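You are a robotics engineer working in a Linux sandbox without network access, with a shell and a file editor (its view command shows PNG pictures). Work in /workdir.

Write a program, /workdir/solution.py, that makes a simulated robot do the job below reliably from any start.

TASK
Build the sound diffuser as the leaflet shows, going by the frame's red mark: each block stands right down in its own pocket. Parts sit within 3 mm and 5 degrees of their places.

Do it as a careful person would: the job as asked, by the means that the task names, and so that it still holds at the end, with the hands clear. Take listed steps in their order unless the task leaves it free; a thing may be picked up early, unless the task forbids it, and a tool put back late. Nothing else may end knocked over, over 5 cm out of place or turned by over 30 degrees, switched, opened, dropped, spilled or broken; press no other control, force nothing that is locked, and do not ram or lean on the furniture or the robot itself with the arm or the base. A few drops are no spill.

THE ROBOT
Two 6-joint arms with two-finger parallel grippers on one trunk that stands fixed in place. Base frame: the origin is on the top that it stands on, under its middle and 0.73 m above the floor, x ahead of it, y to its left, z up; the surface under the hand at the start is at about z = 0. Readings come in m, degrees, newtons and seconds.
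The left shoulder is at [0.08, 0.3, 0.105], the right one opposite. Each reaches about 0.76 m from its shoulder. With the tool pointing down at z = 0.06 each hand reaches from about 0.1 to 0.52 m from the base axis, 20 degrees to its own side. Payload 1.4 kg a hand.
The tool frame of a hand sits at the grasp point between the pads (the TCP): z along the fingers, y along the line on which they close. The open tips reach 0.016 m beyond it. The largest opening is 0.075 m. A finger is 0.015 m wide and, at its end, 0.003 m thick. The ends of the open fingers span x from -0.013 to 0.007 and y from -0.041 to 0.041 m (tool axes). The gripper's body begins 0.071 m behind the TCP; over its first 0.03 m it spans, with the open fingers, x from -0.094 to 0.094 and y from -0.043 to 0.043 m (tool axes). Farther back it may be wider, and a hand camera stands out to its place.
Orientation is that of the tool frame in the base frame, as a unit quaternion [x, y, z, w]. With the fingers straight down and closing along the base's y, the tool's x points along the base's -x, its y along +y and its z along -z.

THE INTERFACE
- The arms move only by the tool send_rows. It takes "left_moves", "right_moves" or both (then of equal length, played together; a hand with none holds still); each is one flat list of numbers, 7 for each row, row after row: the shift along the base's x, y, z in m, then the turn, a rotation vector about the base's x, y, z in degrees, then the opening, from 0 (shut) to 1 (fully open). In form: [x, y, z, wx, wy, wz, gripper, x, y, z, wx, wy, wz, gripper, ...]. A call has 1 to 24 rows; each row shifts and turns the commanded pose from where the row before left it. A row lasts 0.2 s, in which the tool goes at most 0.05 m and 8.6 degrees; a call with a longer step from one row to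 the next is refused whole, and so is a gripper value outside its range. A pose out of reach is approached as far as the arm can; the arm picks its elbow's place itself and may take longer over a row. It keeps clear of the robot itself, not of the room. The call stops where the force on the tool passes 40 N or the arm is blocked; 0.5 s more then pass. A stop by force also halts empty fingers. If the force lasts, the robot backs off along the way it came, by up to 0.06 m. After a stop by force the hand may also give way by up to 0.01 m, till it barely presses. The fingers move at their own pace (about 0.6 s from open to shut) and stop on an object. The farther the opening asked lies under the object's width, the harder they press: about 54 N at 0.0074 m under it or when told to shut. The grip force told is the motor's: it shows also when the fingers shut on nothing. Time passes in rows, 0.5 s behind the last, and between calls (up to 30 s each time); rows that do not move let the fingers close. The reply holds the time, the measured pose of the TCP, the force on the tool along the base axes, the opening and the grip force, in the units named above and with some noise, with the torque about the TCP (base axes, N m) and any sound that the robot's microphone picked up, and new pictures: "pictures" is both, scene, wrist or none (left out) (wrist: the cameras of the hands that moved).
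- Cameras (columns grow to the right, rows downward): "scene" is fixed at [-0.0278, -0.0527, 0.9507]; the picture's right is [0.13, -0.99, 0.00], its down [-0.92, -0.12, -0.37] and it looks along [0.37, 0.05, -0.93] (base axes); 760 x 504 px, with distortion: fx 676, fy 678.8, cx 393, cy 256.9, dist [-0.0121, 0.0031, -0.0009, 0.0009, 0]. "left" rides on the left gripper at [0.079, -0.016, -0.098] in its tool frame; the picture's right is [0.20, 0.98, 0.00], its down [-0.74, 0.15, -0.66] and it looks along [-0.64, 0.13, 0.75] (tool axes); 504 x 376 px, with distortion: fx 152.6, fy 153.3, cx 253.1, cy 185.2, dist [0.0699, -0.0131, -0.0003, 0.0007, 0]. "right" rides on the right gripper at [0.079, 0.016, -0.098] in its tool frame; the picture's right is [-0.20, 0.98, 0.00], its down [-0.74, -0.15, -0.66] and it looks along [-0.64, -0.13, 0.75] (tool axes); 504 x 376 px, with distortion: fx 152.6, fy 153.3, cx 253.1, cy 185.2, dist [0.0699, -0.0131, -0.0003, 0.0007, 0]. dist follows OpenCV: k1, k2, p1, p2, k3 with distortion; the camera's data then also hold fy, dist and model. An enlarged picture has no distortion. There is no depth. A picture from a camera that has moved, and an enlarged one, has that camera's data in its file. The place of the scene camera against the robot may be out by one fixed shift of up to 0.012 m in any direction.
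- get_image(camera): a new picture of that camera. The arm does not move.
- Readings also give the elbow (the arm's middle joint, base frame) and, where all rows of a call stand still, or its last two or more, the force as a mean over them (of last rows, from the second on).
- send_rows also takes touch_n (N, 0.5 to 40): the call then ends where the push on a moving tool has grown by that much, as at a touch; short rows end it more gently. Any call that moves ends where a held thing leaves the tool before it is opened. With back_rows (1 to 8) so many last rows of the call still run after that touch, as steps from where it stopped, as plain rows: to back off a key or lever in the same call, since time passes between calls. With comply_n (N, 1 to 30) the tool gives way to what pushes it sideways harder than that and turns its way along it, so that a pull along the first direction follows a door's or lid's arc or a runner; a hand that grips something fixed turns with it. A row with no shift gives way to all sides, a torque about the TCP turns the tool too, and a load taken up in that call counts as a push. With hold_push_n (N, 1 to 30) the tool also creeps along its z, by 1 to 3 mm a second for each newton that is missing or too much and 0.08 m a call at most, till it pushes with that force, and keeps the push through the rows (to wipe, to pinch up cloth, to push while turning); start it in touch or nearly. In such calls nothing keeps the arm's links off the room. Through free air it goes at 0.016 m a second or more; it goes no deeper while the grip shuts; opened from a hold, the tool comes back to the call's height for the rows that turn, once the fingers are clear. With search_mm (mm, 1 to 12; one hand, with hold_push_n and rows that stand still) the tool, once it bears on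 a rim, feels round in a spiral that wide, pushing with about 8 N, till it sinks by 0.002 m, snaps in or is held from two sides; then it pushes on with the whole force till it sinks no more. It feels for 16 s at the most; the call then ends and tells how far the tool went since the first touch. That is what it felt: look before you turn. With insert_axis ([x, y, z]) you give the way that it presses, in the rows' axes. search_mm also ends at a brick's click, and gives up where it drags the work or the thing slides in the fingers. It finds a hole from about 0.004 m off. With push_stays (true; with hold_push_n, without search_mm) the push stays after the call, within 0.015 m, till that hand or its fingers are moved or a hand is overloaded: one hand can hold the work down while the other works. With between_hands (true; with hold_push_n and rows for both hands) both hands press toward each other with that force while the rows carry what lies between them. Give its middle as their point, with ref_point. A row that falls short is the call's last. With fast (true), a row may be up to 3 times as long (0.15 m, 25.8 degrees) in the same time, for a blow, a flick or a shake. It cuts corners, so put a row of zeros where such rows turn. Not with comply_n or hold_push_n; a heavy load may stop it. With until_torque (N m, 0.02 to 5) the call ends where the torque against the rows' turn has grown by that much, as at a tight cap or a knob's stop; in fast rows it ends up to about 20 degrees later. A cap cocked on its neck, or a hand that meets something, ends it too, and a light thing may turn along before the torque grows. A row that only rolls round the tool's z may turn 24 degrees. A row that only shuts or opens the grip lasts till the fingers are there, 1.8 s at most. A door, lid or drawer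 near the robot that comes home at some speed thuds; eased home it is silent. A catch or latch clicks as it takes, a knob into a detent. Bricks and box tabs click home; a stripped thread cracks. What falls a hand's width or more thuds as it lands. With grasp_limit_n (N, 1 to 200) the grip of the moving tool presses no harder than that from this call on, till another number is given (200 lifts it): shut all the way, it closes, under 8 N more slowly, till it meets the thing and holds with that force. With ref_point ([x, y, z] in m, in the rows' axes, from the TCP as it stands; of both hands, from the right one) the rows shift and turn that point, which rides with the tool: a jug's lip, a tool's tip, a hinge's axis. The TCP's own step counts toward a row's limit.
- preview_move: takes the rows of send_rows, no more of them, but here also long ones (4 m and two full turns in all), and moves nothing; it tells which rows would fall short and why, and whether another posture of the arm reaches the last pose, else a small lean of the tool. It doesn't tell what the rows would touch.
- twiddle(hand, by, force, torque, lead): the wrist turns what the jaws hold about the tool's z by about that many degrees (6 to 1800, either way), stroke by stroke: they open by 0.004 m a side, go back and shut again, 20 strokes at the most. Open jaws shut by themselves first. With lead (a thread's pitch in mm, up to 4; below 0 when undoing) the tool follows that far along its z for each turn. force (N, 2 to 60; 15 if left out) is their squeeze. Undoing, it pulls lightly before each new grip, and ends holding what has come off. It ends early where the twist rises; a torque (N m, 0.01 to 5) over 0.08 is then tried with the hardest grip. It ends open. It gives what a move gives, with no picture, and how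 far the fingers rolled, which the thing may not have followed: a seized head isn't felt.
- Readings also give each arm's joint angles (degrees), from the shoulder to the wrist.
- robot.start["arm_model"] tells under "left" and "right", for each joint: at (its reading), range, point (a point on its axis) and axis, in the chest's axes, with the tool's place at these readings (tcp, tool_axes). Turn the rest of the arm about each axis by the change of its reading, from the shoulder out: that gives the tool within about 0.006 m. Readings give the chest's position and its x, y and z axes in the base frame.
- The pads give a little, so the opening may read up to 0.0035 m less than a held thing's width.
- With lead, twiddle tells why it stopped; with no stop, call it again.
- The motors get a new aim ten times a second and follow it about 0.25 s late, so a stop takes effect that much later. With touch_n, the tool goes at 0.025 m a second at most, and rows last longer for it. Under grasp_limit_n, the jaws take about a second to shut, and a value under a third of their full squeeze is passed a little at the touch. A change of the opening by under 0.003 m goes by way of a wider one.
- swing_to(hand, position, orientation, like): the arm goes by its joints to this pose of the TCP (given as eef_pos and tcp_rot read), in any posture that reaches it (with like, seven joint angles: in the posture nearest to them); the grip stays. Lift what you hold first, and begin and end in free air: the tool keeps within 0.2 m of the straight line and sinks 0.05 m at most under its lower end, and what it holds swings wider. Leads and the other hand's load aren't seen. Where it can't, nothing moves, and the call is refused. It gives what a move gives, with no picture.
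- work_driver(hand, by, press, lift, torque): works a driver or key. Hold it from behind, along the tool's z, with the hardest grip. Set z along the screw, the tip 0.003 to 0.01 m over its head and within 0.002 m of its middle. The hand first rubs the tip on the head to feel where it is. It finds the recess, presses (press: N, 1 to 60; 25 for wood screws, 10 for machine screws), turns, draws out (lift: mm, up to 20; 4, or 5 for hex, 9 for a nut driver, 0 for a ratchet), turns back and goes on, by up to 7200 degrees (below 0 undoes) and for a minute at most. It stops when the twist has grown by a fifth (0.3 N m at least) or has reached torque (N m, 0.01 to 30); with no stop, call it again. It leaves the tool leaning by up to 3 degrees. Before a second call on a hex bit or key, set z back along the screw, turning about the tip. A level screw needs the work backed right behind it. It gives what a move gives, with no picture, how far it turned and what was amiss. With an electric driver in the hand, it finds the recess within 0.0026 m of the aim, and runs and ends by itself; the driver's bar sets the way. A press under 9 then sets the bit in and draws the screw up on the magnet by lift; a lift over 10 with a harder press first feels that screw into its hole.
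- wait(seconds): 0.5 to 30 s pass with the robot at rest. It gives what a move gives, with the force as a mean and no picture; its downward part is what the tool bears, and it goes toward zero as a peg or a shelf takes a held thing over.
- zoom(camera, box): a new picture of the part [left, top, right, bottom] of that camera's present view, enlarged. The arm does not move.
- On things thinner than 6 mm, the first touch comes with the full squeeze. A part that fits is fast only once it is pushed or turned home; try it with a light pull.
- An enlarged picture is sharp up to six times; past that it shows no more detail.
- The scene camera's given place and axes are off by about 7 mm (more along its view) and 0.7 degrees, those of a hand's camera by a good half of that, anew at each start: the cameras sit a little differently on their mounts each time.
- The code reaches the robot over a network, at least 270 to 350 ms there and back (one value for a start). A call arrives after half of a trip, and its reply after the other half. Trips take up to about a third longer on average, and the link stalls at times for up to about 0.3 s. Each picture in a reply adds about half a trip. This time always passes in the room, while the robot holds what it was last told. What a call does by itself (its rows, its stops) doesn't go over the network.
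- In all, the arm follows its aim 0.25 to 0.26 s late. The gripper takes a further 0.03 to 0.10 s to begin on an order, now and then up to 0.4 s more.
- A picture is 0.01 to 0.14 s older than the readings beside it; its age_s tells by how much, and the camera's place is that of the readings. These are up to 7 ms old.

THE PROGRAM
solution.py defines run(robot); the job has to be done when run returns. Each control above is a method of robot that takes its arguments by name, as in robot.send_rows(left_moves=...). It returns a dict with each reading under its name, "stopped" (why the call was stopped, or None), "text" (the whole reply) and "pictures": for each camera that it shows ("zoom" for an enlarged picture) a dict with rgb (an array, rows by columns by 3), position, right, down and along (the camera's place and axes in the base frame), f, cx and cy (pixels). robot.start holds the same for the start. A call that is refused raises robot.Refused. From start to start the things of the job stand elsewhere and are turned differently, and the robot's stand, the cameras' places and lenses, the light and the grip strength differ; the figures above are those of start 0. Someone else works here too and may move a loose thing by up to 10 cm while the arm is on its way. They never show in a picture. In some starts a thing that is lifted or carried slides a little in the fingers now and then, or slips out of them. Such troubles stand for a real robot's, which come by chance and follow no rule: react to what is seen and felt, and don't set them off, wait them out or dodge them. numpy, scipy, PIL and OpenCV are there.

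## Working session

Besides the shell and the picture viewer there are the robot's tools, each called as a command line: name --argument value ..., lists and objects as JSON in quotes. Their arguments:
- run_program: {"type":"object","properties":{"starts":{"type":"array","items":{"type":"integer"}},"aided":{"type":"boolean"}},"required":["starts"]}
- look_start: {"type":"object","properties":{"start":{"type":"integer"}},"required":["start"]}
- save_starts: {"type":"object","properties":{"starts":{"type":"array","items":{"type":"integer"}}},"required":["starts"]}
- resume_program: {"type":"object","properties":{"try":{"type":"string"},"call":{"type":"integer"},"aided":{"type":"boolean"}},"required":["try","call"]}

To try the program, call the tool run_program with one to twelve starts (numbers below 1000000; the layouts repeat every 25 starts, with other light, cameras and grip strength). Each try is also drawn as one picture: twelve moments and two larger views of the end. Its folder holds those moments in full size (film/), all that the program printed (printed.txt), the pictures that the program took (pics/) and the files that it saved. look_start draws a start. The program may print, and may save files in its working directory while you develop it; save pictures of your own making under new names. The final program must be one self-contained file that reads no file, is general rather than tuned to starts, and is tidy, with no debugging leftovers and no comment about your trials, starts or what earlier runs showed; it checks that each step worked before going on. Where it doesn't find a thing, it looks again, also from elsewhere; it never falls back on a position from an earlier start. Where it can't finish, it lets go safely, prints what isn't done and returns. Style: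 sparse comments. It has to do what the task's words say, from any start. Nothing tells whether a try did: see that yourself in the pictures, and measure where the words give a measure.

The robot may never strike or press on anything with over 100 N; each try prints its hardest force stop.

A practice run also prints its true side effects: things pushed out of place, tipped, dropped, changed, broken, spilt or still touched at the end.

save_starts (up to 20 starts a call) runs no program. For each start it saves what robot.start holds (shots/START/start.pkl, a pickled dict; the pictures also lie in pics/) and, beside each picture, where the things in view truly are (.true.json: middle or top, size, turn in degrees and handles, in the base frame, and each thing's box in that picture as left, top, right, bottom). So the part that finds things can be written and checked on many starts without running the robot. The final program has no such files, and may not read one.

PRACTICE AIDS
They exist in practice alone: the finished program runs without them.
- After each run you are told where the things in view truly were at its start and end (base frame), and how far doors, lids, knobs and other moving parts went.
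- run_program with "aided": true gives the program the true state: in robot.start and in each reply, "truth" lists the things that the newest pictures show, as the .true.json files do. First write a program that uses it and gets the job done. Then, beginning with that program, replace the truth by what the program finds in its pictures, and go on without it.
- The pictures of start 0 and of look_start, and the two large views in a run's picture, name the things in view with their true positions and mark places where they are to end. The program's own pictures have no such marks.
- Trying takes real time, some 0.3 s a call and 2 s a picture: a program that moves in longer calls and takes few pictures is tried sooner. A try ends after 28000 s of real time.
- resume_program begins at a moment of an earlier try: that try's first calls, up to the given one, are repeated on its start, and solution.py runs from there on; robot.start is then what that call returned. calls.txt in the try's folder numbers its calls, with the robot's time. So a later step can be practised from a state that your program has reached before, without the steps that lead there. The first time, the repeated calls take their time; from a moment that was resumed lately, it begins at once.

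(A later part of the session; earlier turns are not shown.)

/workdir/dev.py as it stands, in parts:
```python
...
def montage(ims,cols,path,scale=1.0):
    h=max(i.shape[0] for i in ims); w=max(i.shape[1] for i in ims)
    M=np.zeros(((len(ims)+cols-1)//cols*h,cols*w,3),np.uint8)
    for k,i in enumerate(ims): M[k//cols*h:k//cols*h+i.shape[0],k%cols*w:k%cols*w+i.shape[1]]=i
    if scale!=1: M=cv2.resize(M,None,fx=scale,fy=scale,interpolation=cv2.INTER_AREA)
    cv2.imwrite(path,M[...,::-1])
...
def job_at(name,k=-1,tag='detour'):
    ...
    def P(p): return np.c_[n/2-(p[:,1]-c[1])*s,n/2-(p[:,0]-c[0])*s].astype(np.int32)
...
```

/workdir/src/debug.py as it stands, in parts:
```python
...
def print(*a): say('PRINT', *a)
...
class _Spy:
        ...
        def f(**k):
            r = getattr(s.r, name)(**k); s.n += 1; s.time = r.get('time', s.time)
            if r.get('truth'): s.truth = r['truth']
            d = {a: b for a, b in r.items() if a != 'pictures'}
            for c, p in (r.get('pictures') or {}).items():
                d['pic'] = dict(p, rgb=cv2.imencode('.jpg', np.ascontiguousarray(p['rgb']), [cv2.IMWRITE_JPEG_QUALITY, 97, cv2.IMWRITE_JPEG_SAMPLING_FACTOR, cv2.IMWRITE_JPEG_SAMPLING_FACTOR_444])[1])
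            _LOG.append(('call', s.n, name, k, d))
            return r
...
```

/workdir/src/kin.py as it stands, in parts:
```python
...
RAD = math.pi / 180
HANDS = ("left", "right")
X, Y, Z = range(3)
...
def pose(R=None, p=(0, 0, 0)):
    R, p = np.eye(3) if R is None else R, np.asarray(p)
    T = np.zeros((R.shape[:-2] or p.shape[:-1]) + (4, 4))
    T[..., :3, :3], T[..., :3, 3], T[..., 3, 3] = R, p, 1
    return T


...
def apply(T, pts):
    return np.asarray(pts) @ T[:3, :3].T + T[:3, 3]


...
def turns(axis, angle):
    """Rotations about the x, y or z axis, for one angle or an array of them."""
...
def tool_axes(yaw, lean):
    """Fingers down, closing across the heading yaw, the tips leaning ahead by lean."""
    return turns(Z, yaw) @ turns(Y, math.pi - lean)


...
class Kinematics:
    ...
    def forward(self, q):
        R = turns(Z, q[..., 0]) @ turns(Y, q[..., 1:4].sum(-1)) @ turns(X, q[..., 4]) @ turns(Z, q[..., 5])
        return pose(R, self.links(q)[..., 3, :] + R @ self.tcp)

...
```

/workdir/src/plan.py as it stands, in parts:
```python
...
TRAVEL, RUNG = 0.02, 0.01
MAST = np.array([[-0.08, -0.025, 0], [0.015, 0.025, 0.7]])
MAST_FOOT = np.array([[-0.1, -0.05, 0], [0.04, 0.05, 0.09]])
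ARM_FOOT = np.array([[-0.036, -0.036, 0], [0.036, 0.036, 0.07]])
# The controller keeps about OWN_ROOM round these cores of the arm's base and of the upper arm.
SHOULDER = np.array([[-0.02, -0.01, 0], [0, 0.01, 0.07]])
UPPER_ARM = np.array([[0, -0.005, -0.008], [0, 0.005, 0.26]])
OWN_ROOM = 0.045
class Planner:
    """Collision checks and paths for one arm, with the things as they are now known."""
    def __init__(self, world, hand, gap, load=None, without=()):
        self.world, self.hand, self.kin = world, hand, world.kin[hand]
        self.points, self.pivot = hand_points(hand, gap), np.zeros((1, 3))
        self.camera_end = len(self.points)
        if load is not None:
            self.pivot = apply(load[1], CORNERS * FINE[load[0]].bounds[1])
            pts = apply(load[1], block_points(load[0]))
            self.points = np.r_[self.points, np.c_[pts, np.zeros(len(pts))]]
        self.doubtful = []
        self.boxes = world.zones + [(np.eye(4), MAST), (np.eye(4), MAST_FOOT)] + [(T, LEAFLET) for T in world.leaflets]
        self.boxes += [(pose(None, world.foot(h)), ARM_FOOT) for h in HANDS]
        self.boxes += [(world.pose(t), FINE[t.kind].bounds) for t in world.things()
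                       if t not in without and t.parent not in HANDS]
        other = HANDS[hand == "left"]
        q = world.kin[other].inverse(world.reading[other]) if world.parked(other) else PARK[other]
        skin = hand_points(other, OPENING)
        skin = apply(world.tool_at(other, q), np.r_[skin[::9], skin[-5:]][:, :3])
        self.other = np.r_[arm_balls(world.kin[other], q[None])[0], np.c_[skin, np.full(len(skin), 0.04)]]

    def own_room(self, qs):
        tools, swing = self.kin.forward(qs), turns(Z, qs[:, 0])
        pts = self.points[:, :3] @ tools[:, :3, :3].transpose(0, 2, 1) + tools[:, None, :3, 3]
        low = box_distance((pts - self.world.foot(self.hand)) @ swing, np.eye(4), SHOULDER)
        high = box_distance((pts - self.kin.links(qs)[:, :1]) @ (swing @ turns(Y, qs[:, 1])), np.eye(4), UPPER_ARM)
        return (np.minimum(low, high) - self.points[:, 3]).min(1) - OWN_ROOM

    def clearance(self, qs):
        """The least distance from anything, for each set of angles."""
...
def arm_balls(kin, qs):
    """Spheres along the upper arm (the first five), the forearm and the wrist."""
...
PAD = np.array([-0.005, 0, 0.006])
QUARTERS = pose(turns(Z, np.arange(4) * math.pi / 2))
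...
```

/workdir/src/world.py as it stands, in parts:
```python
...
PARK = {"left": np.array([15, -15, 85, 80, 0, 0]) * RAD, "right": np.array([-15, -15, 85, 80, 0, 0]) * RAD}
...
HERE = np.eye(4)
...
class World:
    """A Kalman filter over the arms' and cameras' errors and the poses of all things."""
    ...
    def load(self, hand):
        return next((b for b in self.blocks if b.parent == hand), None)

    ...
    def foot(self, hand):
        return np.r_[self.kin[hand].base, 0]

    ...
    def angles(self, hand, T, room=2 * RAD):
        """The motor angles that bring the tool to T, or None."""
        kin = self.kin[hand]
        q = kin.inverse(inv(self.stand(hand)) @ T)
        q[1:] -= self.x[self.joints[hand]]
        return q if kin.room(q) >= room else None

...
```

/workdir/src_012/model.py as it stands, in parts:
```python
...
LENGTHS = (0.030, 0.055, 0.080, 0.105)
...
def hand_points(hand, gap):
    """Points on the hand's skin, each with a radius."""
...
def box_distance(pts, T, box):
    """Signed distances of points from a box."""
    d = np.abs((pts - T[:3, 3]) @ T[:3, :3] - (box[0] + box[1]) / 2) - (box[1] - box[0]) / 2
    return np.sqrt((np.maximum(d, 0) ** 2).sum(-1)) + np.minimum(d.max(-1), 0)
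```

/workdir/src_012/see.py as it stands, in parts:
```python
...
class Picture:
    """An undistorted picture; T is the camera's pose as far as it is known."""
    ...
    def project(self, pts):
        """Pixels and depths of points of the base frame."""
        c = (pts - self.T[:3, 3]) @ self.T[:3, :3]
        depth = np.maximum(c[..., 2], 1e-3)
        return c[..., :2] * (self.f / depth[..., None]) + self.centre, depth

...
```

View /workdir/m.png

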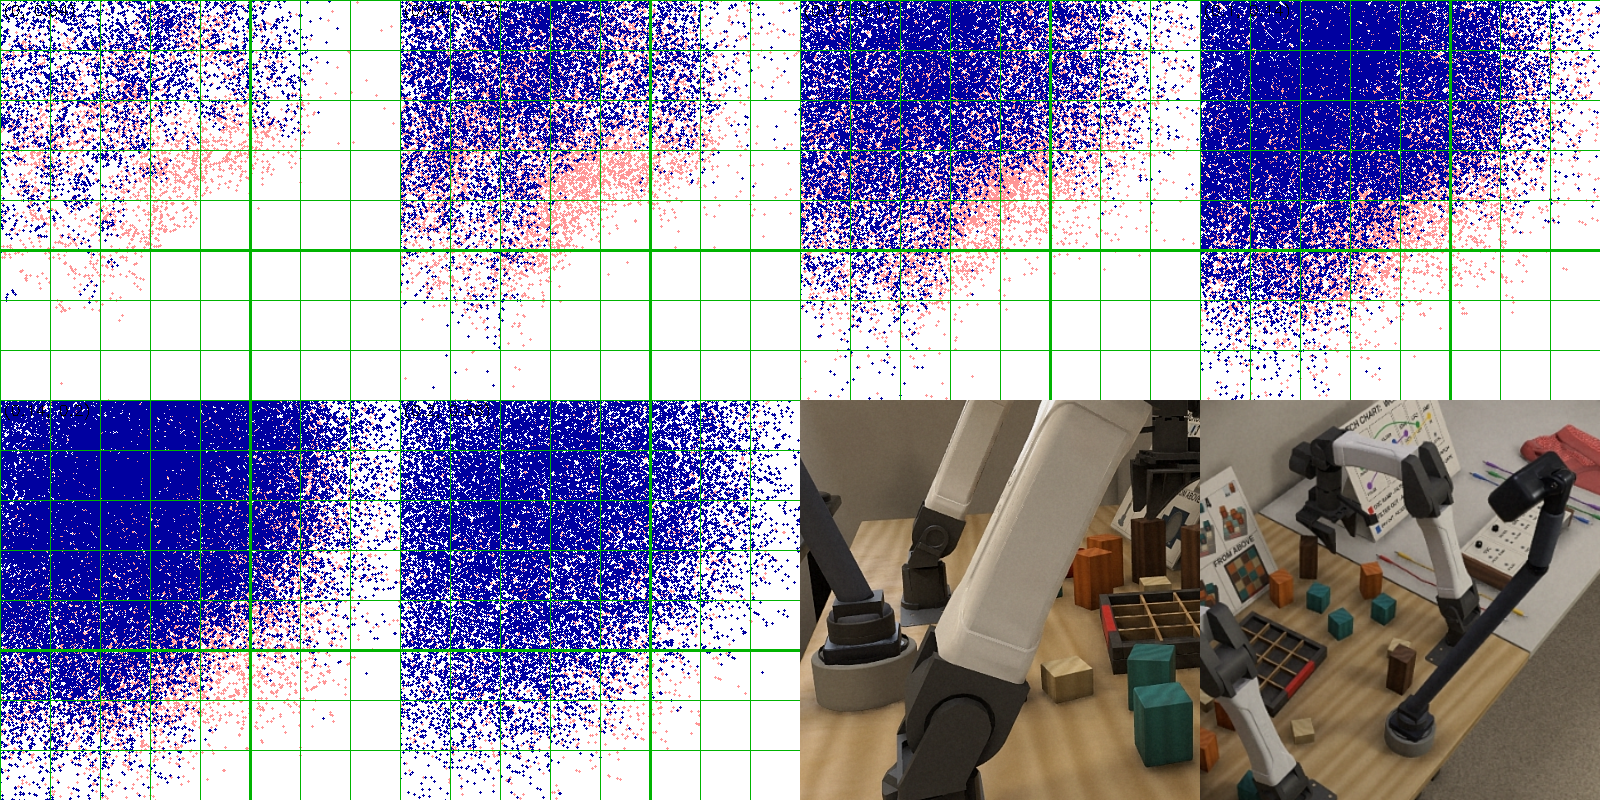

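```bash
cd /workdir && cat > t50.py <<'E'
exec(open('dev.py').read())
from scipy.optimize import minimize
st,Q,B,M=pickle.load(open('self.pkl','rb')); w=World(st); h='left'; kin=w.kin[h]
Q,B=Q[M],B[M]; P=hand_points(h,.055); T=kin.forward(Q)
pts=P[:,:3]@T[:,:3,:3].transpose(0,2,1)+T[:,None,:3,3]
A=np.concatenate([np.dstack([pts,np.tile(P[:,3],(len(Q),1))]),arm_balls(kin,Q)[:,5:]],1)
def room(x):
    a=box_distance(A[...,:3],HERE,np.array([[-x[0],-x[0],0],[x[0],x[0],x[1]]]))-.045
    b=box_distance(A[...,:3],pose(turns(Y,-x[2]*10),[x[4],0,.07]),np.array([[-x[3],-x[3],0],[x[3],x[3],.6]]))
    return (np.minimum(a,b)-A[...,3]).min(1)
def loss(x): c=room(x/100); return np.logaddexp(0,np.where(B,c,-c)/.002).mean()
r=minimize(loss,[.7,3,3.5,2,0],method='Powell',options=dict(xtol=.02,ftol=1e-3)); x=r.x/100; c=room(x); print(x,x[2]*10/RAD,r.fun,((c>0)==B).sum(),len(B),np.sort(c[B])[-10:],np.sort(c[~B])[:10])
ims=[]
for s in (3,19,24,14):
    st=pickle.load(open(f'shots/{s}/start.pkl','rb')); w=World(st); Pc=Picture(st['pictures']['scene'],'scene',w.tint['scene']); im=Pc.rgb.copy()
    a=np.linspace(0,6.3,40)
    pts=[np.c_[r*np.cos(a),r*np.sin(a),0*a+z] for r,z in ((.048,0),(.048,.035),(.03,.085))]+[apply(pose(turns(Y,-20*RAD),[0,0,.07]),np.c_[.02*np.cos(a),.02*np.sin(a),0*a+z]) for z in (.1,.3,.5)]
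    for u in Pc.project(np.concatenate(pts))[0]: cv2.circle(im,tuple(np.clip(u,-999,999).astype(int).tolist()),1,(0,255,0),-1)
    ims.append(im)
montage(ims,2,'m.png')
E
python3 t50.py
```

```text
[0.007 0.056 0.039 0.018 0.014] 22.22316387835896 0.48570150471550105 101 1703 [0.069 0.07  0.073 0.075 0.08  0.08  0.087 0.087 0.098 0.107] [-0.018 -0.014 -0.013 -0.012 -0.008 -0.008 -0.008 -0.008 -0.007 -0.006]
```

View /workdir/m.png

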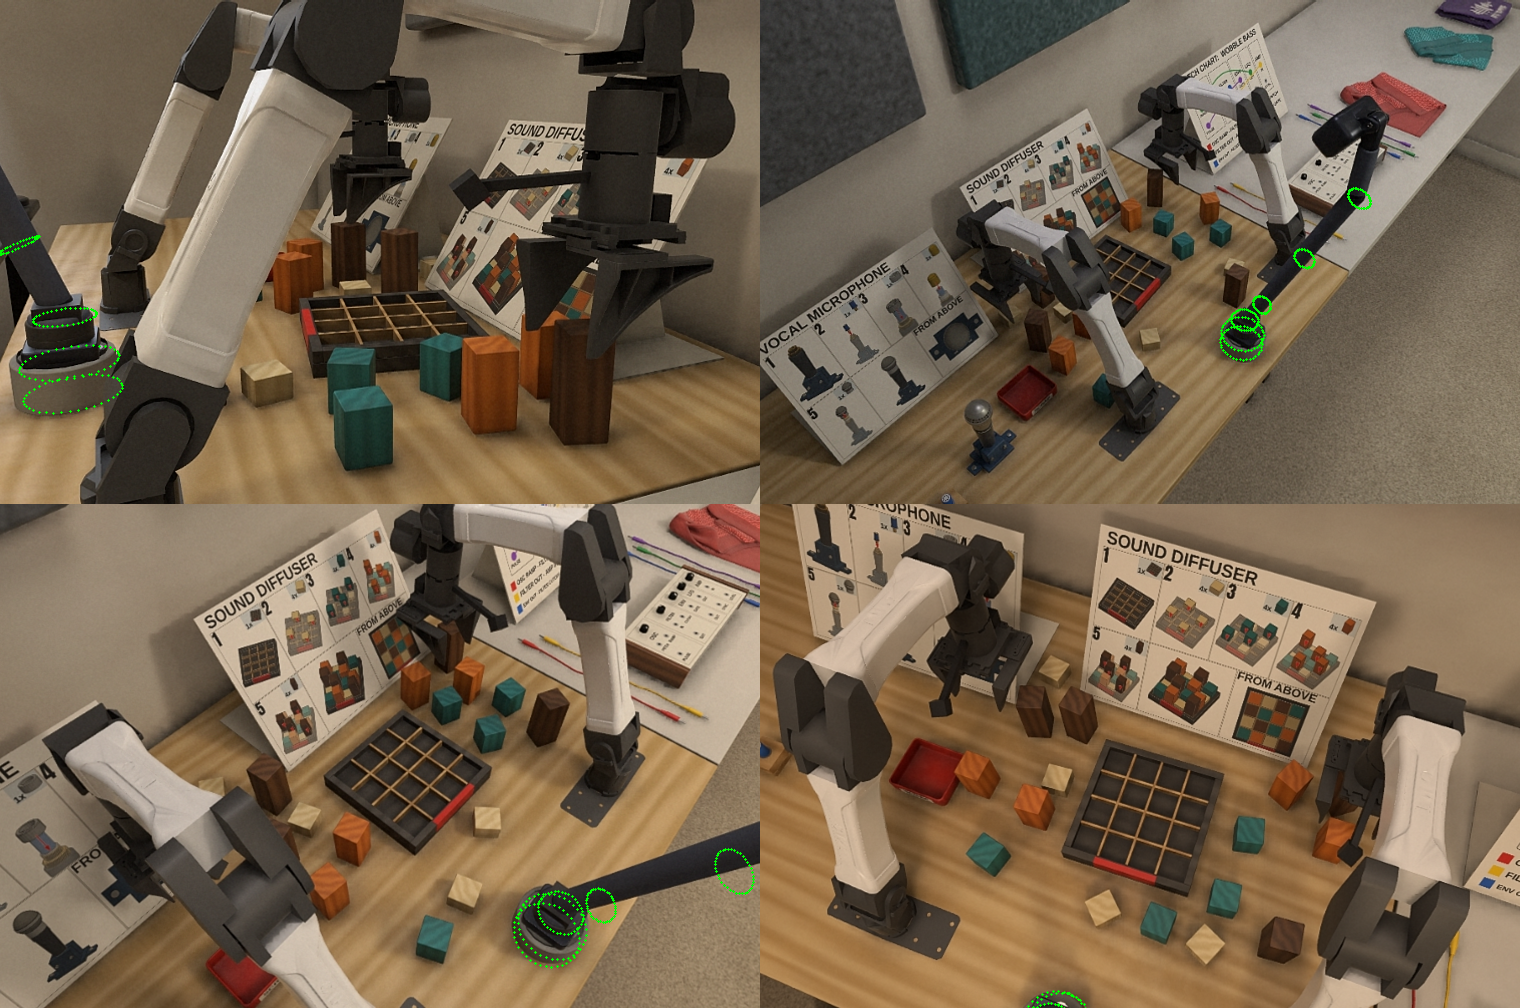

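```bash
cd /workdir && python3 - <<'E'
def sub(f,a,b,n=1):
    s=open(f'src/{f}.py').read(); assert s.count(a)>=1,(f,a); assert n==0 or s.count(a)==n,(f,a,s.count(a)); open(f'src/{f}.py','w').write(s.replace(a,b))
sub('plan','''MAST = np.array([[-0.08, -0.025, 0], [0.015, 0.025, 0.7]])
MAST_FOOT = np.array([[-0.1, -0.05, 0], [0.04, 0.05, 0.09]])
''','''MAST = [(pose(turns(Y, -22 * RAD), [0.012, 0, 0.07]), np.array([[-0.02, -0.02, 0], [0.02, 0.02, 0.5]])),
        (HERE, np.array([[-0.2, -0.06, 0.5], [0.05, 0.06, 1]]))]
''')
sub('plan','''# The controller keeps about OWN_ROOM round these cores of the arm's base and of the upper arm.
''','''# The controller keeps about OWN_ROOM round these cores of the mast's foot, the arm's base and the upper arm.
MAST_FOOT = np.array([[-0.011, -0.011, 0], [0.011, 0.011, 0.045]])
''')
sub('plan','[(np.eye(4), MAST), (np.eye(4), MAST_FOOT)]','MAST')
sub('plan','return (np.minimum(low, high) - self.points[:, 3]).min(1) - OWN_ROOM','return (np.min([low, high, box_distance(pts, HERE, MAST_FOOT)], 0) - self.points[:, 3]).min(1) - OWN_ROOM')
E
cat > t51.py <<'E'
exec(open('dev.py').read())
rng=np.random.default_rng(0)
for s in (3,11,14,22,12,0,2):
    j,w,st,L=job_at(f'014_start{s}'); k=min(b.kind for b in w.blocks if not b.pocket)
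    b=[b for b in w.blocks if b.kind==k and not b.pocket][0]; T=w.pose(b); print('start',s,T[:3,3])
    for name,ym,tm,xm,yo in (('lean',0,0,0,0),('+x',0,0,.012,0),('+x+y',0,0,.012,.003),('+yaw',22,0,.012,0),('+tilt',0,15,.012,0),('both',22,15,.012,0),('bigyaw',45,0,.006,0)):
        best=[]
        for h in HANDS:
            if np.linalg.norm(w.foot(h)-T[:3,3])>.65: continue
            C=[];Qs=[]
            for _ in range(2500):
                lean,yaw,tilt,x,y,d=rng.uniform([-55,-ym,-tm,-xm,-yo,.008],[60,ym,tm,xm,yo,.02]); r=rng.integers(4)
                R=turns(Z,yaw*RAD)@turns(X,tilt*RAD)@tool_axes(0,lean*RAD)
                H=pose(R,np.array([x,y,LENGTHS[k]/2-d])-R@PAD)
                q=w.angles(h,T@QUARTERS[r]@H,4*RAD)
                if q is not None: C.append((lean,yaw,tilt,x*1000,y*1000,d*1000,min(75,42/math.cos(yaw*RAD)+20*abs(math.tan(yaw*RAD))+20*abs(math.tan(tilt*RAD))+8+2000*abs(y)))); Qs.append(q)
            if not C: continue
            C=np.array(C); Qs=np.array(Qs); room=np.zeros(len(C))
            for g in np.unique(np.ceil(C[:,6]/3)*3):
                i=np.ceil(C[:,6]/3)*3==g; room[i]=Planner(w,h,g/1000,None,w.blocks).clearance(Qs[i])
            i=room.argmax(); best.append((round(room[i]*1000,1),h,C[i].round(),(Qs[i]/RAD).round()))
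        print('  ',name,*(max(best,key=lambda b:b[0]) if best else ()))
E
python3 t51.py
```

```text
start 3 [0.553 0.278 0.015]
   lean 3.2 left [51.  0.  0.  0.  0.  9. 50.] [ -4.  23. 115.  -8.  -5.  -6.]
   +x 3.5 left [49.  0.  0. -8.  0. 10. 50.] [ -4.  22. 115.  -5.  -5.  -6.]
   +x+y 4.3 left [50.  0.  0. -8. -2.  8. 54.] [ -4.  22. 117.  -8.  -6.  -6.]
   +yaw 3.5 left [50.  1.  0. -9.  0. 10. 50.] [ -4.  22. 116.  -7.  -7.  -7.]
   +tilt 2.5 left [ 46.   0.   3. -11.   0.  11.  51.] [ -4.  23. 111.   0.  -7.  -5.]
   both 2.4 left [44. -3.  0. -5.  0.  9. 51.] [ -3.  24. 108.   4.  -2.  -4.]
   bigyaw 2.7 left [47.  1.  0. -3.  0. 11. 50.] [ -4.  24. 111.  -2.  -6.  -7.]
start 11 [0.566 0.194 0.015]
   lean -1.6 left [46.  0.  0.  0.  0.  9. 50.] [-19.  34.  93.  15. -28. -33.]
   +x -0.8 left [ 48.   0.   0. -11.   0.   9.  50.] [-21.  31.  98.  11. -30. -33.]
   +x+y -1.1 left [ 51.   0.   0. -12.   2.   9.  54.] [-22.  30. 102.   5. -32. -32.]
   +yaw 1.6 left [ 49. -19.   0. -10.   0.   9.  59.] [-17.  27. 107.  -2. -15. -15.]
   +tilt -0.7 left [ 49.   0.   0. -10.   0.  10.  50.] [-21.  31.  99.   9. -31. -33.]
   both -2.0 left [47. -9.  2. -7.  0. 14. 54.] [-19.  31. 100.   7. -24. -24.]
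   bigyaw 1.3 left [49. -9.  0. -5.  0. 11. 54.] [-19.  30. 102.   3. -23. -24.]
start 14 [0.544 0.249 0.015]
   lean -8.8 left [30.  0.  0.  0.  0.  8. 50.] [-12.  57.  45.  81. -28. -93.]
   +x -8.5 left [26.  0.  0. -4.  0. 10. 50.] [-11.  56.  45.  80. -24. -92.]
   +x+y -6.8 left [26.  0.  0. -6.  1.  9. 51.] [-11.  56.  45.  81. -24. -92.]
   +yaw -1.9 left [38. -9.  0. 11.  0. 13. 53.] [-13.  51.  59.  68. -36. -85.]
   +tilt 1.0 left [-2.  0. 14. -9.  0.  8. 55.] [-10.  38.  79.  49.  -0.  89.]
   both 0.0 left [ 2.  5. 15. -2.  0.  8. 57.] [-10.  38.  78.  49.   2.  84.]
   bigyaw -1.0 left [ 46. -44.   0.  -1.   0.  12.  75.] [-15.  31.  98.  20. -33. -42.]
start 22 [0.58  0.241 0.015]
   lean -8.6 left [48.  0.  0.  0.  0.  8. 50.] [-14.  35.  92.  18. -33. -38.]
   +x -7.7 left [51.  0.  0. 11.  0.  8. 50.] [-14.  36.  92.  14. -34. -36.]
   +x+y -7.7 left [42.  0.  0. -9.  1.  8. 53.] [-14.  36.  87.  27. -29. -40.]
   +yaw -4.6 left [ 52. -19.   0.  -7.   0.  11.  60.] [-12.  28. 108.  -3. -20. -18.]
   +tilt -0.2 left [26.  0. 14. 12.  0.  9. 55.] [-7. 41. 74. 39. 12. 49.]
   both -3.0 left [ 14. -13.  13.  -5.   0.   9.  61.] [-7. 45. 65. 52.  7. 62.]
   bigyaw -5.9 left [ 54. -14.   0.   0.   0.   9.  56.] [-13.  30. 106.  -4. -25. -22.]
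start 12 [ 0.058 -0.079  0.015]
   lean 11.3 left [-11.   0.   0.   0.   0.   8.  50.] [-78.  24.  99.  56.  12. -94.]
   +x 11.4 left [-15.   0.   0.   4.   0.   8.  50.] [-76.  24. 100.  55.  15. -92.]
   +x+y 11.1 left [ 0.  0.  0. -2. -2.  8. 53.] [ -84.   24.   96.   60.    0. -100.]
   +yaw 11.4 left [ -3. -18.   0.  -2.   0.   8.  59.] [-82.  27.  92.  61.   3. -80.]
   +tilt 11.0 left [-2.  0. -1.  3.  0.  8. 50.] [-82.  23.  98.  58.   2. -98.]
   both 10.9 left [ -8. -21.  -1.  -8.   0.   8.  61.] [-90.  41.  72.  76.   0.   5.]
   bigyaw 11.3 left [-14.   3.   0.  -5.   0.   8.  51.] [-78.  23. 101.  54.  14. -97.]
start 0 [0.162 0.287 0.028]
   lean 7.3 left [-53.   0.   0.   0.   0.   9.  50.] [-18.  26. 123.  84.  -6.   7.]
   +x 11.1 left [-46.   0.   0.  12.   0.  17.  50.] [-18.  23. 123.  80.  -5.   7.]
   +x+y 10.5 left [-46.   0.   0.  11.   2.   8.  55.] [-18.  22. 122.  82.  -5.   7.]
   +yaw 20.8 left [-27. -22.   0.   9.   0.  13.  61.] [ 22.  -2. 136.  72.   9. -17.]
   +tilt 17.2 left [-23.   0.  14.  11.   0.  18.  55.] [ 23.  -3. 137.  72.   4. -42.]
   both 25.5 left [-29. -21.   7.   6.   0.  14.  63.] [ 18.   1. 135.  73.   6. -24.]
   bigyaw 23.4 left [-26. -24.   0.   6.   0.  14.  63.] [ 20.  -4. 137.  71.   8. -18.]
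start 2 [0.14  0.28  0.028]
   lean 6.3 right [59.  0.  0.  0.  0.  9. 50.] [ 76.  38.  90.  -4. -22. -13.]
   +x 10.0 right [ 56.   0.   0. -10.   0.   9.  50.] [ 76.  37.  89.   1. -21. -15.]
   +x+y 9.2 right [ 55.   0.   0. -12.  -0.  14.  50.] [ 76.  37.  89.   2. -21. -15.]
   +yaw 14.3 left [-38.  21.   0.  10.   0.  16.  61.] [ 15.   6. 135.  72.   9. -12.]
   +tilt 25.8 left [-30.   0.  14.  11.   0.  12.  55.] [ -7.   3. 133.  73.  -3. -21.]
   both 24.9 left [-22.  14.  10.   9.   0.  15.  60.] [  1.  -7. 138.  70.  -0. -25.]
   bigyaw 19.2 right [52. 39.  0. -5.  0.  8. 75.] [ 71.  64.  33.  61. -48. -59.]
```

```bash
cd /workdir && cat > t52.py <<'E'
exec(open('dev.py').read())
rng=np.random.default_rng(0)
def opt(f,lo,hi,n=3000):
    lo,hi=np.array(lo,float),np.array(hi,float); X=rng.uniform(lo,hi,(n,len(lo)))
    for k in range(4):
        v=f(X); i=np.argsort(-v)[:12]; best=X[i]; X=np.clip(np.r_[best,np.repeat(best,30,0)+rng.normal(size=(360,len(lo)))*(hi-lo)*.07*.7**k],lo,hi)
    return v[i[0]],best[0]
for s in (3,11,14,22,24,7):
    j,w,st,L=job_at(f'014_start{s}',0,'pick') if s in (24,7) else job_at(f'014_start{s}'); h='left'
    w.reading['right']=w.kin['right'].forward(PARK['right'])
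    b=max(w.blocks[:4],key=lambda b:w.pose(b)[0,3]); T=w.pose(b); print('start',s,T[:3,3],[S[:2,3] for S in w.leaflets])
    def room(tools,gap):
        qs=[w.angles(h,S,4*RAD) for S in tools]; ok=np.array([q is not None for q in qs]); v=np.full(len(qs),-1.)
        pl=Planner(w,h,gap,None,w.blocks); v[ok]=pl.clearance([q for q in qs if q is not None]); return v
    def axes(x): return turns(Z,x[0]*RAD)@turns(X,x[2]*RAD)@tool_axes(0,x[1]*RAD)
    def press(X): return room([pose(axes(x),T[:3,3]+[x[3]/1000,x[4]/1000,.016]-axes(x)@[0,0,.016]) for x in X],0.)
    v,x=opt(press,[-120,-40,-35,-10,-8],[120,60,35,10,8]); print('   press',round(v*1000,1),x.round())
    for tm,ym in ((0,0),(15,0),(25,0),(15,20),(25,20)):
        res=[]
        for r in range(4):
            def pinch(X):
                tools=[T@QUARTERS[r]@pose(axes(x),np.array([x[3]/1000,0,.015-x[4]/1000-.021*abs(math.tan(x[2]*RAD))])-axes(x)@[-.003,0,.014]) for x in X]
                return room(tools,.05+.006*(tm>0)+.006*(ym>0))
            try: res.append(opt(pinch,[-ym,-40,-tm,-13,7],[ym,60,tm,13,14],600))
            except Exception as e: pass
        v,x=max(res,key=lambda a:a[0]); print('   pinch',tm,ym,round(v*1000,1),x.round())
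E
python3 t52.py
```

```text
start 3 [0.553 0.278 0.015] [array([0.512, 0.016]), array([0.46 , 0.544])]
   press 28.8 [-96.   1.  35.  -6.   6.]
   pinch 0 0 5.2 [  0.  53.   0. -13.   8.]
   pinch 15 0 10.0 [  0.  48.   5. -11.   7.]
   pinch 25 0 10.0 [  0.  50.   4. -13.   7.]
   pinch 15 20 7.9 [  2.  49.   5. -13.   8.]
   pinch 25 20 6.6 [  3.  50.   4. -12.  11.]
start 11 [0.566 0.194 0.015] [array([ 0.516, -0.068]), array([0.455, 0.457]), array([ 0.388, -0.653])]
   press 25.8 [12. 46.  3. -9. -8.]
   pinch 0 0 3.2 [  0.  44.   0. -12.   7.]
   pinch 15 0 0.8 [  0.  50.  -2. -11.   9.]
   pinch 25 0 1.0 [  0.  48.  -2. -10.   8.]
   pinch 15 20 4.4 [-20.  52.   2.  -7.   7.]
   pinch 25 20 4.9 [-20.  51.   2. -10.   8.]
start 14 [0.544 0.249 0.015] [array([ 0.526, -0.021]), array([0.46 , 0.501])]
   press 30.0 [-89.   0.  17.  -8.  -4.]
   pinch 0 0 -1.9 [  0.  23.   0. -12.   7.]
   pinch 15 0 6.7 [ 0.  0. 15.  0.  7.]
   pinch 25 0 6.8 [ 0. -0. 15.  1.  7.]
   pinch 15 20 6.5 [-11. -12.  14. -13.   7.]
   pinch 25 20 5.7 [-17. -15.  14.  -2.   7.]
start 22 [0.58  0.241 0.015] [array([ 0.518, -0.027]), array([0.463, 0.497])]
   press 24.5 [17. 49.  4. -4. -7.]
   pinch 0 0 -3.5 [  0.  41.   0. -10.   7.]
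   pinch 15 0 2.3 [ 0. 24. 14. 13.  7.]
   pinch 25 0 1.8 [ 0. 21. 15.  6.  7.]
   pinch 15 20 0.7 [-4. 18. 13.  4.  9.]
   pinch 25 20 1.5 [ 3. 24. 15. 13.  8.]
start 24 [0.558 0.172 0.015] [array([ 0.5  , -0.159]), array([0.459, 0.458])]
   press 30.1 [-63.   5.   5. -10.   8.]
   pinch 0 0 19.2 [ 0. 10.  0. -2.  7.]
   pinch 15 0 18.4 [ 0. 14. -0.  7.  7.]
   pinch 25 0 18.9 [ 0. 12.  0.  5.  7.]
   pinch 15 20 19.4 [-14. -20.   0.   7.   7.]
   pinch 25 20 19.3 [-16. -26.  -0.  -5.   7.]
start 7 [0.512 0.305 0.015] [array([0.514, 0.045]), array([0.451, 0.554])]
   press 30.7 [-92.   0.   5.  -6.  -5.]
   pinch 0 0 7.9 [ 0. 13.  0.  6.  7.]
   pinch 15 0 12.5 [0. 8. 8. 1. 7.]
   pinch 25 0 12.7 [ 0. 10.  7.  4.  7.]
   pinch 15 20 11.7 [-9.  1.  7. -9. 10.]
   pinch 25 20 12.5 [-17.  -6.   7.  -7.   8.]
```

```bash
cd /workdir && wc -l src/*.py && cat src/kin.py src/model.py
```

```text
   90 src/debug.py
  143 src/find.py
  449 src/job.py
  149 src/kin.py
  152 src/model.py
  115 src/move.py
   37 src/p4.py
   23 src/p5.py
   23 src/p6.py
   27 src/p7.py
  277 src/plan.py
  271 src/see.py
  223 src/world.py
 1979 total
import math
import re

import cv2
import numpy as np
from scipy.spatial import KDTree
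from scipy.spatial.transform import Rotation

RAD = math.pi / 180
HANDS = ("left", "right")
X, Y, Z = range(3)
RANDOM = np.random.default_rng(0)


# ---------------------------------------------------------------- poses

def pose(R=None, p=(0, 0, 0)):
    R, p = np.eye(3) if R is None else R, np.asarray(p)
    T = np.zeros((R.shape[:-2] or p.shape[:-1]) + (4, 4))
    T[..., :3, :3], T[..., :3, 3], T[..., 3, 3] = R, p, 1
    return T


def inv(T):
    return pose(T[:3, :3].T, -T[:3, :3].T @ T[:3, 3])


def apply(T, pts):
    return np.asarray(pts) @ T[:3, :3].T + T[:3, 3]


def rot(v):
    return cv2.Rodrigues(np.asarray(v, float))[0]


def rotvec(R):
    v = np.array([R[2, 1] - R[1, 2], R[0, 2] - R[2, 0], R[1, 0] - R[0, 1]]) / 2
    sine, cosine = np.linalg.norm(v), (R[0, 0] + R[1, 1] + R[2, 2] - 1) / 2
    if cosine < -0.9:
        return Rotation.from_matrix(R[:3, :3]).as_rotvec()
    return v * math.atan2(sine, cosine) / max(sine, 1e-15)


def turns(axis, angle):
    """Rotations about the x, y or z axis, for one angle or an array of them."""
    i, j = (axis + 1) % 3, (axis + 2) % 3
    R = np.zeros(np.shape(angle) + (3, 3))
    R[..., axis, axis] = 1
    R[..., i, i] = R[..., j, j] = np.cos(angle)
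    R[..., j, i] = np.sin(angle)
    R[..., i, j] = -R[..., j, i]
    return R


def shifted(T, d):
    return pose(T[:3, :3], T[:3, 3] + d)


def nudged(T, x, about=None):
    """T turned by x[:3] about its own origin, or the given point, and shifted by x[3:]."""
    about = T[:3, 3] if about is None else about
    R = rot(x[:3])
    return pose(R @ T[:3, :3], R @ (T[:3, 3] - about) + about + x[3:])


def nudge_all(T, xs):
    out = np.tile(T, (len(xs), 1, 1))
    out[:, :3, :3] = Rotation.from_rotvec(xs[:, :3]).as_matrix() @ T[:3, :3]
    out[:, :3, 3] += xs[:, 3:]
    return out


def yaw_of(T):
    return math.atan2(T[1, 0], T[0, 0])


def wrap(a, period=2 * math.pi):
    return (a + period / 2) % period - period / 2


def tool_axes(yaw, lean):
    """Fingers down, closing across the heading yaw, the tips leaning ahead by lean."""
    return turns(Z, yaw) @ turns(Y, math.pi - lean)


def blend(A, B, t):
    return pose(rot(t * rotvec(B[:3, :3] @ A[:3, :3].T)) @ A[:3, :3], A[:3, 3] + t * (B[:3, 3] - A[:3, 3]))


def apart(A, B):
    return np.linalg.norm(A[:3, 3] - B[:3, 3]), np.linalg.norm(rotvec(A[:3, :3] @ B[:3, :3].T))


# ---------------------------------------------------------------- arm kinematics

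class Kinematics:
    """Joints: base yaw, three pitches, the wrist's side tilt and its roll."""
    LOW = np.array([-140, -88, 2, -88, -88, -118]) * RAD
    HIGH = np.array([140, 118, 175, 88, 88, 118]) * RAD

    def __init__(self, model, chest):
        pts = np.array(model["point"]) + chest
        at = np.array(model["at"]) * RAD
        axes = np.array(model["tool_axes"])
        self.base = pts[0, :2]
        self.offset = np.linalg.norm(pts[1, :2] - self.base)
        self.height = pts[1, 2]
        self.upper = np.linalg.norm(pts[3] - pts[1])
        fore = pts[4] - pts[3]
        self.fore = np.linalg.norm(fore)
        self.bend = math.acos(fore[2] / self.fore) - at[1] - at[3]
        side = np.array(model["axis"][5])
        wrist = pts[5] + side * ((pts[6] - pts[5]) @ side)
        self.neck = np.linalg.norm(wrist - pts[4])
        self.tcp = axes @ (np.array(model["tcp"]) + chest - wrist) * [1, 0, 1]

    def links(self, q):
        """Shoulder, elbow, the forearm's end and the wrist's centre."""
        angles = np.cumsum(q[..., :4] * [0, 1, 1, 1], -1) + [0, 0, self.bend, 0]
        lengths = np.array([0, self.upper, self.fore, self.neck])
        r = self.offset + np.cumsum(lengths * np.sin(angles), -1)
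        z = self.height + np.cumsum(lengths * np.cos(angles), -1)
        return np.stack([self.base[0] + r * np.cos(q[..., :1]), self.base[1] + r * np.sin(q[..., :1]), z], -1)

    def forward(self, q):
        R = turns(Z, q[..., 0]) @ turns(Y, q[..., 1:4].sum(-1)) @ turns(X, q[..., 4]) @ turns(Z, q[..., 5])
        return pose(R, self.links(q)[..., 3, :] + R @ self.tcp)

    def inverse(self, T):
        """Out of reach, the elbow comes out straight."""
        R = T[:3, :3]
        w = T[:3, 3] - R @ self.tcp
        dx, dy = w[0] - self.base[0], w[1] - self.base[1]
        yaw = math.atan2(dy, dx)
        M = turns(Z, -yaw) @ R
        pitch = math.atan2(M[0, 2], M[2, 2]) % (2 * math.pi)
        r = math.hypot(dx, dy) - self.offset - self.neck * math.sin(pitch)
        z = w[2] - self.height - self.neck * math.cos(pitch)
        c = (r * r + z * z - self.upper ** 2 - self.fore ** 2) / (2 * self.upper * self.fore)
        c = min(1, max(-1, c))
        elbow = math.acos(c)
        lift = math.atan2(r, z) - math.atan2(self.fore * math.sin(elbow), self.upper + self.fore * c)
        elbow -= self.bend
        return np.array([yaw, lift, elbow, pitch - lift - elbow,
                         -math.asin(min(1, max(-1, M[1, 2]))), math.atan2(M[1, 0], M[1, 1])])

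    def room(self, q):
        """The least room that any joint has left; the elbow is kept from straightening."""
        return min((q - self.LOW).min(), (self.HIGH - q).min(), q[2] + self.bend - 12 * RAD)


# ---------------------------------------------------------------- the parts

SIDE, ROUNDING = 0.042, 0.0015
LENGTHS = (0.030, 0.055, 0.080, 0.105)
NAMES = ("short", "medium", "long", "extra long")
CREAM, TEAL, ORANGE, BROWN, BLACK, RED, STRIP, PAPER, TABLE = range(9)
# The leaflet's view from above: the far row first, left to right, the red mark nearest.
PATTERN = ((ORANGE, CREAM, BROWN, TEAL),
           (BROWN, TEAL, ORANGE, CREAM),
           (CREAM, BROWN, TEAL, ORANGE),
           (TEAL, ORANGE, CREAM, BROWN))
PITCH, WALL, INNER, OUTER = 0.0465, 0.003, 0.0915, 0.1035
FLOOR, STRIP_TOP, RIM, MARK = 0.018, 0.0315, 0.032, 0.0465
AXES = np.eye(3)


class Shape:
    """Solid boxes, and points on edges and faces with the colour that each should show."""

    def __init__(self, boxes, edges, faces):
        self.boxes = np.array(boxes, float)
        self.at, self.along, self.n1, self.n2, self.colour, self.crease, self.line = map(np.array, zip(*edges))
        self.face_at, self.face_normal, self.face_colour = map(np.array, zip(*faces))
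        self.points = np.r_[self.at, self.face_at]
        self.share = 1 / np.bincount(self.line)[self.line]
        self.bounds = np.array([self.boxes[:, 0].min(0), self.boxes[:, 1].max(0)])
        self.radius = np.linalg.norm(self.boxes, axis=2).max()


def block_shape(kind, spacing, spots):
    half = np.array([SIDE, SIDE, LENGTHS[kind]]) / 2
    edges, faces, line = [], [], 0
    for k in range(3):
        a, b = AXES[k - 1], AXES[k - 2]
        n = max(2, round(2 * half[k] / spacing))
        for s, t in ((1, 1), (1, -1), (-1, 1), (-1, -1)):
            line += 1
            for u in (np.arange(n) + 0.5) / n * 2 - 1:
                edges.append(((s * a + t * b + 0.9 * u * AXES[k]) * half, AXES[k], s * a, t * b, kind, True, line))
        faces += [((s * a + t * b + side * AXES[k]) * half, side * AXES[k], kind)
                  for s in spots for t in spots for side in (1, -1)]
    return Shape([[-half, half]], edges, faces)


def frame_shape(per_pocket):
    """The origin is on the table under the middle; the red mark is on the -x side."""
    up = AXES[2]
    boxes, edges, faces, line = [[[-OUTER, -OUTER, 0], [OUTER, OUTER, FLOOR]]], [], [], 0
    steps = ((np.arange(per_pocket) + 0.5) / per_pocket - 0.5) * 0.8
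    spots = [(j - 1.5 + t) * PITCH for j in range(4) for t in steps]
    for a, b in ((AXES[0], AXES[1]), (AXES[1], AXES[0])):
        for k in (-1, 0, 1):
            middle, half = a * k * PITCH, a * WALL / 2 + b * INNER
            boxes.append([middle - half, middle + half + up * STRIP_TOP])
            for s in (1, -1):
                for z, n2 in ((STRIP_TOP, up), (FLOOR, -up)):
                    line += 1
                    edges += [(middle + a * s * WALL / 2 + b * t + up * z, b, a * s, n2, STRIP, False, line)
                              for t in spots]
        for s in (1, -1):
            middle, half = a * s * (INNER + OUTER) / 2, a * (OUTER - INNER) / 2 + b * OUTER
            boxes.append([middle - half, middle + half + up * RIM])
            line += 2
            for t in spots:
                marked = a[0] * s < 0 and abs(t) < MARK
                edges.append((a * s * OUTER + b * t + up * RIM, b, a * s, up, RED if marked else BLACK, False, line))
                edges.append((a * s * OUTER + b * t, b, a * s, -up, BLACK, False, line - 1))
                faces.append((middle + b * t + up * RIM, up, RED if marked else BLACK))
    faces += [(np.array([(i - 1.5) * PITCH, (j - 1.5) * PITCH, FLOOR]), up, BLACK)
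              for i in range(4) for j in range(4)]
    return Shape(boxes, edges, faces)


# A leaflet and its stand: x out of its back, z up its face from the middle of its lower edge.
LEAFLET, LEAFLET_LEAN = np.array([[0, -0.21, 0], [0.15, 0.21, 0.297]]), 30 * RAD


def pocket_pose(row, col):
    """Where the block of this pocket stands, in the frame's axes."""
    return pose(None, [(1.5 - row) * PITCH, (1.5 - col) * PITCH, FLOOR + LENGTHS[PATTERN[row][col]] / 2])


def hidden_by(boxes, T, eye, pts):
    """Which points have one of the boxes between them and the eye."""
    p = (pts - T[:3, 3]) @ T[:3, :3]
    ray = (eye - T[:3, 3]) @ T[:3, :3] - p
    ray = np.where(np.abs(ray) < 1e-9, 1e-9, ray)[:, None]
    a = (boxes[:, 0] + 2e-4 - p[:, None]) / ray
    b = (boxes[:, 1] - 2e-4 - p[:, None]) / ray
    enter, leave = np.minimum(a, b).max(2), np.maximum(a, b).min(2)
    return ((enter < leave) & (leave > 0) & (enter < 1)).any(1)


# ---------------------------------------------------------------- the hand's shape, in tool axes

OPENING, FINGER_BACK = 0.075, 0.007
# A finger's cross-sections in mm: z, the edge that faces away from the camera, the thickness.
FINGER = np.array([[16, -7.2, 2.1], [8, -14.4, 3.8], [0, -20.8, 4.6], [-10, -27.3, 6.3], [-20, -33.9, 10.2],
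                   [-30, -41.2, 14.5], [-40, -62, 18], [-56, -99, 24], [-71, -99, 24]]) / 1000


def finger_corners(gap, side):
    return np.array([[x, side * (gap / 2 + y), z] for z, front, thick in FINGER
                     for x in (front, FINGER_BACK) for y in (0, thick)])


def fingers_shape():
    """The outline of the open fingers as the hand's camera sees them."""
    x, y, z = AXES
    edges, faces = [], []
    for side in (1, -1):
        corners = finger_corners(OPENING + 0.001, side).reshape(-1, 4, 3)[:6]
        for line, (nodes, out) in enumerate(((corners[:, 0], -side * y), (corners[:, 3], side * y))):
            for a, b in zip(nodes, nodes[1:]):
                edges += [(a + t * (b - a), (b - a) / np.linalg.norm(b - a), x - z + out, z - x + out, BLACK, False,
                           3 * (side + 1) + line) for t in (0.17, 0.5, 0.83)]
        edges += [(corners[0, 2:].mean(0), y, x, z - x / 2, BLACK, False, 3 * (side + 1) + 2)] * 2
        faces += [((c[0] + c[3]) / 2, x, BLACK) for c in corners[1:]]
    return Shape([[-0.04 * np.ones(3), -0.04 * np.ones(3)]], edges, faces)


FRAME, FINGERS = 4, 5
FINE = [block_shape(k, 0.004, (-0.8, -0.3, 0.3, 0.8)) for k in range(4)] + [frame_shape(5), fingers_shape()]
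COARSE = [block_shape(k, 0.012, (-0.55, 0.55)) for k in range(4)] + [frame_shape(2), fingers_shape()]


def hand_points(hand, gap):
    """Points on the hand's skin, each with a radius."""
    pts = []
    for z in (0.016, 0.01, 0.004, -0.003, -0.01, -0.018, -0.026, -0.034, -0.042, -0.049, -0.056, -0.07):
        front, thick = (np.interp(-z, -FINGER[:, 0], FINGER[:, k]) for k in (1, 2))
        for x in np.linspace(front, FINGER_BACK, 2 if z > -0.02 else 3 if z > -0.05 else 6):
            pts += [(x, s * (gap / 2 + y), z, 0) for s in (1, -1) for y in (0, thick + 0.001)]
    pts += [(x, y, -0.083, 0.012) for x in (-0.086, -0.058, -0.031, -0.004) for y in (-0.033, 0, 0.033)]
    pts += [(-0.05, 0, -0.105, 0.042), (-0.044, 0, -0.145, 0.034)]
    y = -0.018 if hand == "left" else 0.018
    pts += [(0.089, y, -0.109, 0.018)] + [(0.089 - t, y * (1 - 7 * t), -0.109 - 0.13 * t, 0.008) for t in (0.03, 0.06)]
    return np.array(pts)


def block_points(kind):
    half = np.array([SIDE, SIDE, LENGTHS[kind]]) / 2
    return np.r_[COARSE[kind].at, CORNERS * half]


def box_distance(pts, T, box):
    """Signed distances of points from a box."""
    d = np.abs((pts - T[:3, 3]) @ T[:3, :3] - (box[0] + box[1]) / 2) - (box[1] - box[0]) / 2
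    return np.sqrt((np.maximum(d, 0) ** 2).sum(-1)) + np.minimum(d.max(-1), 0)
```

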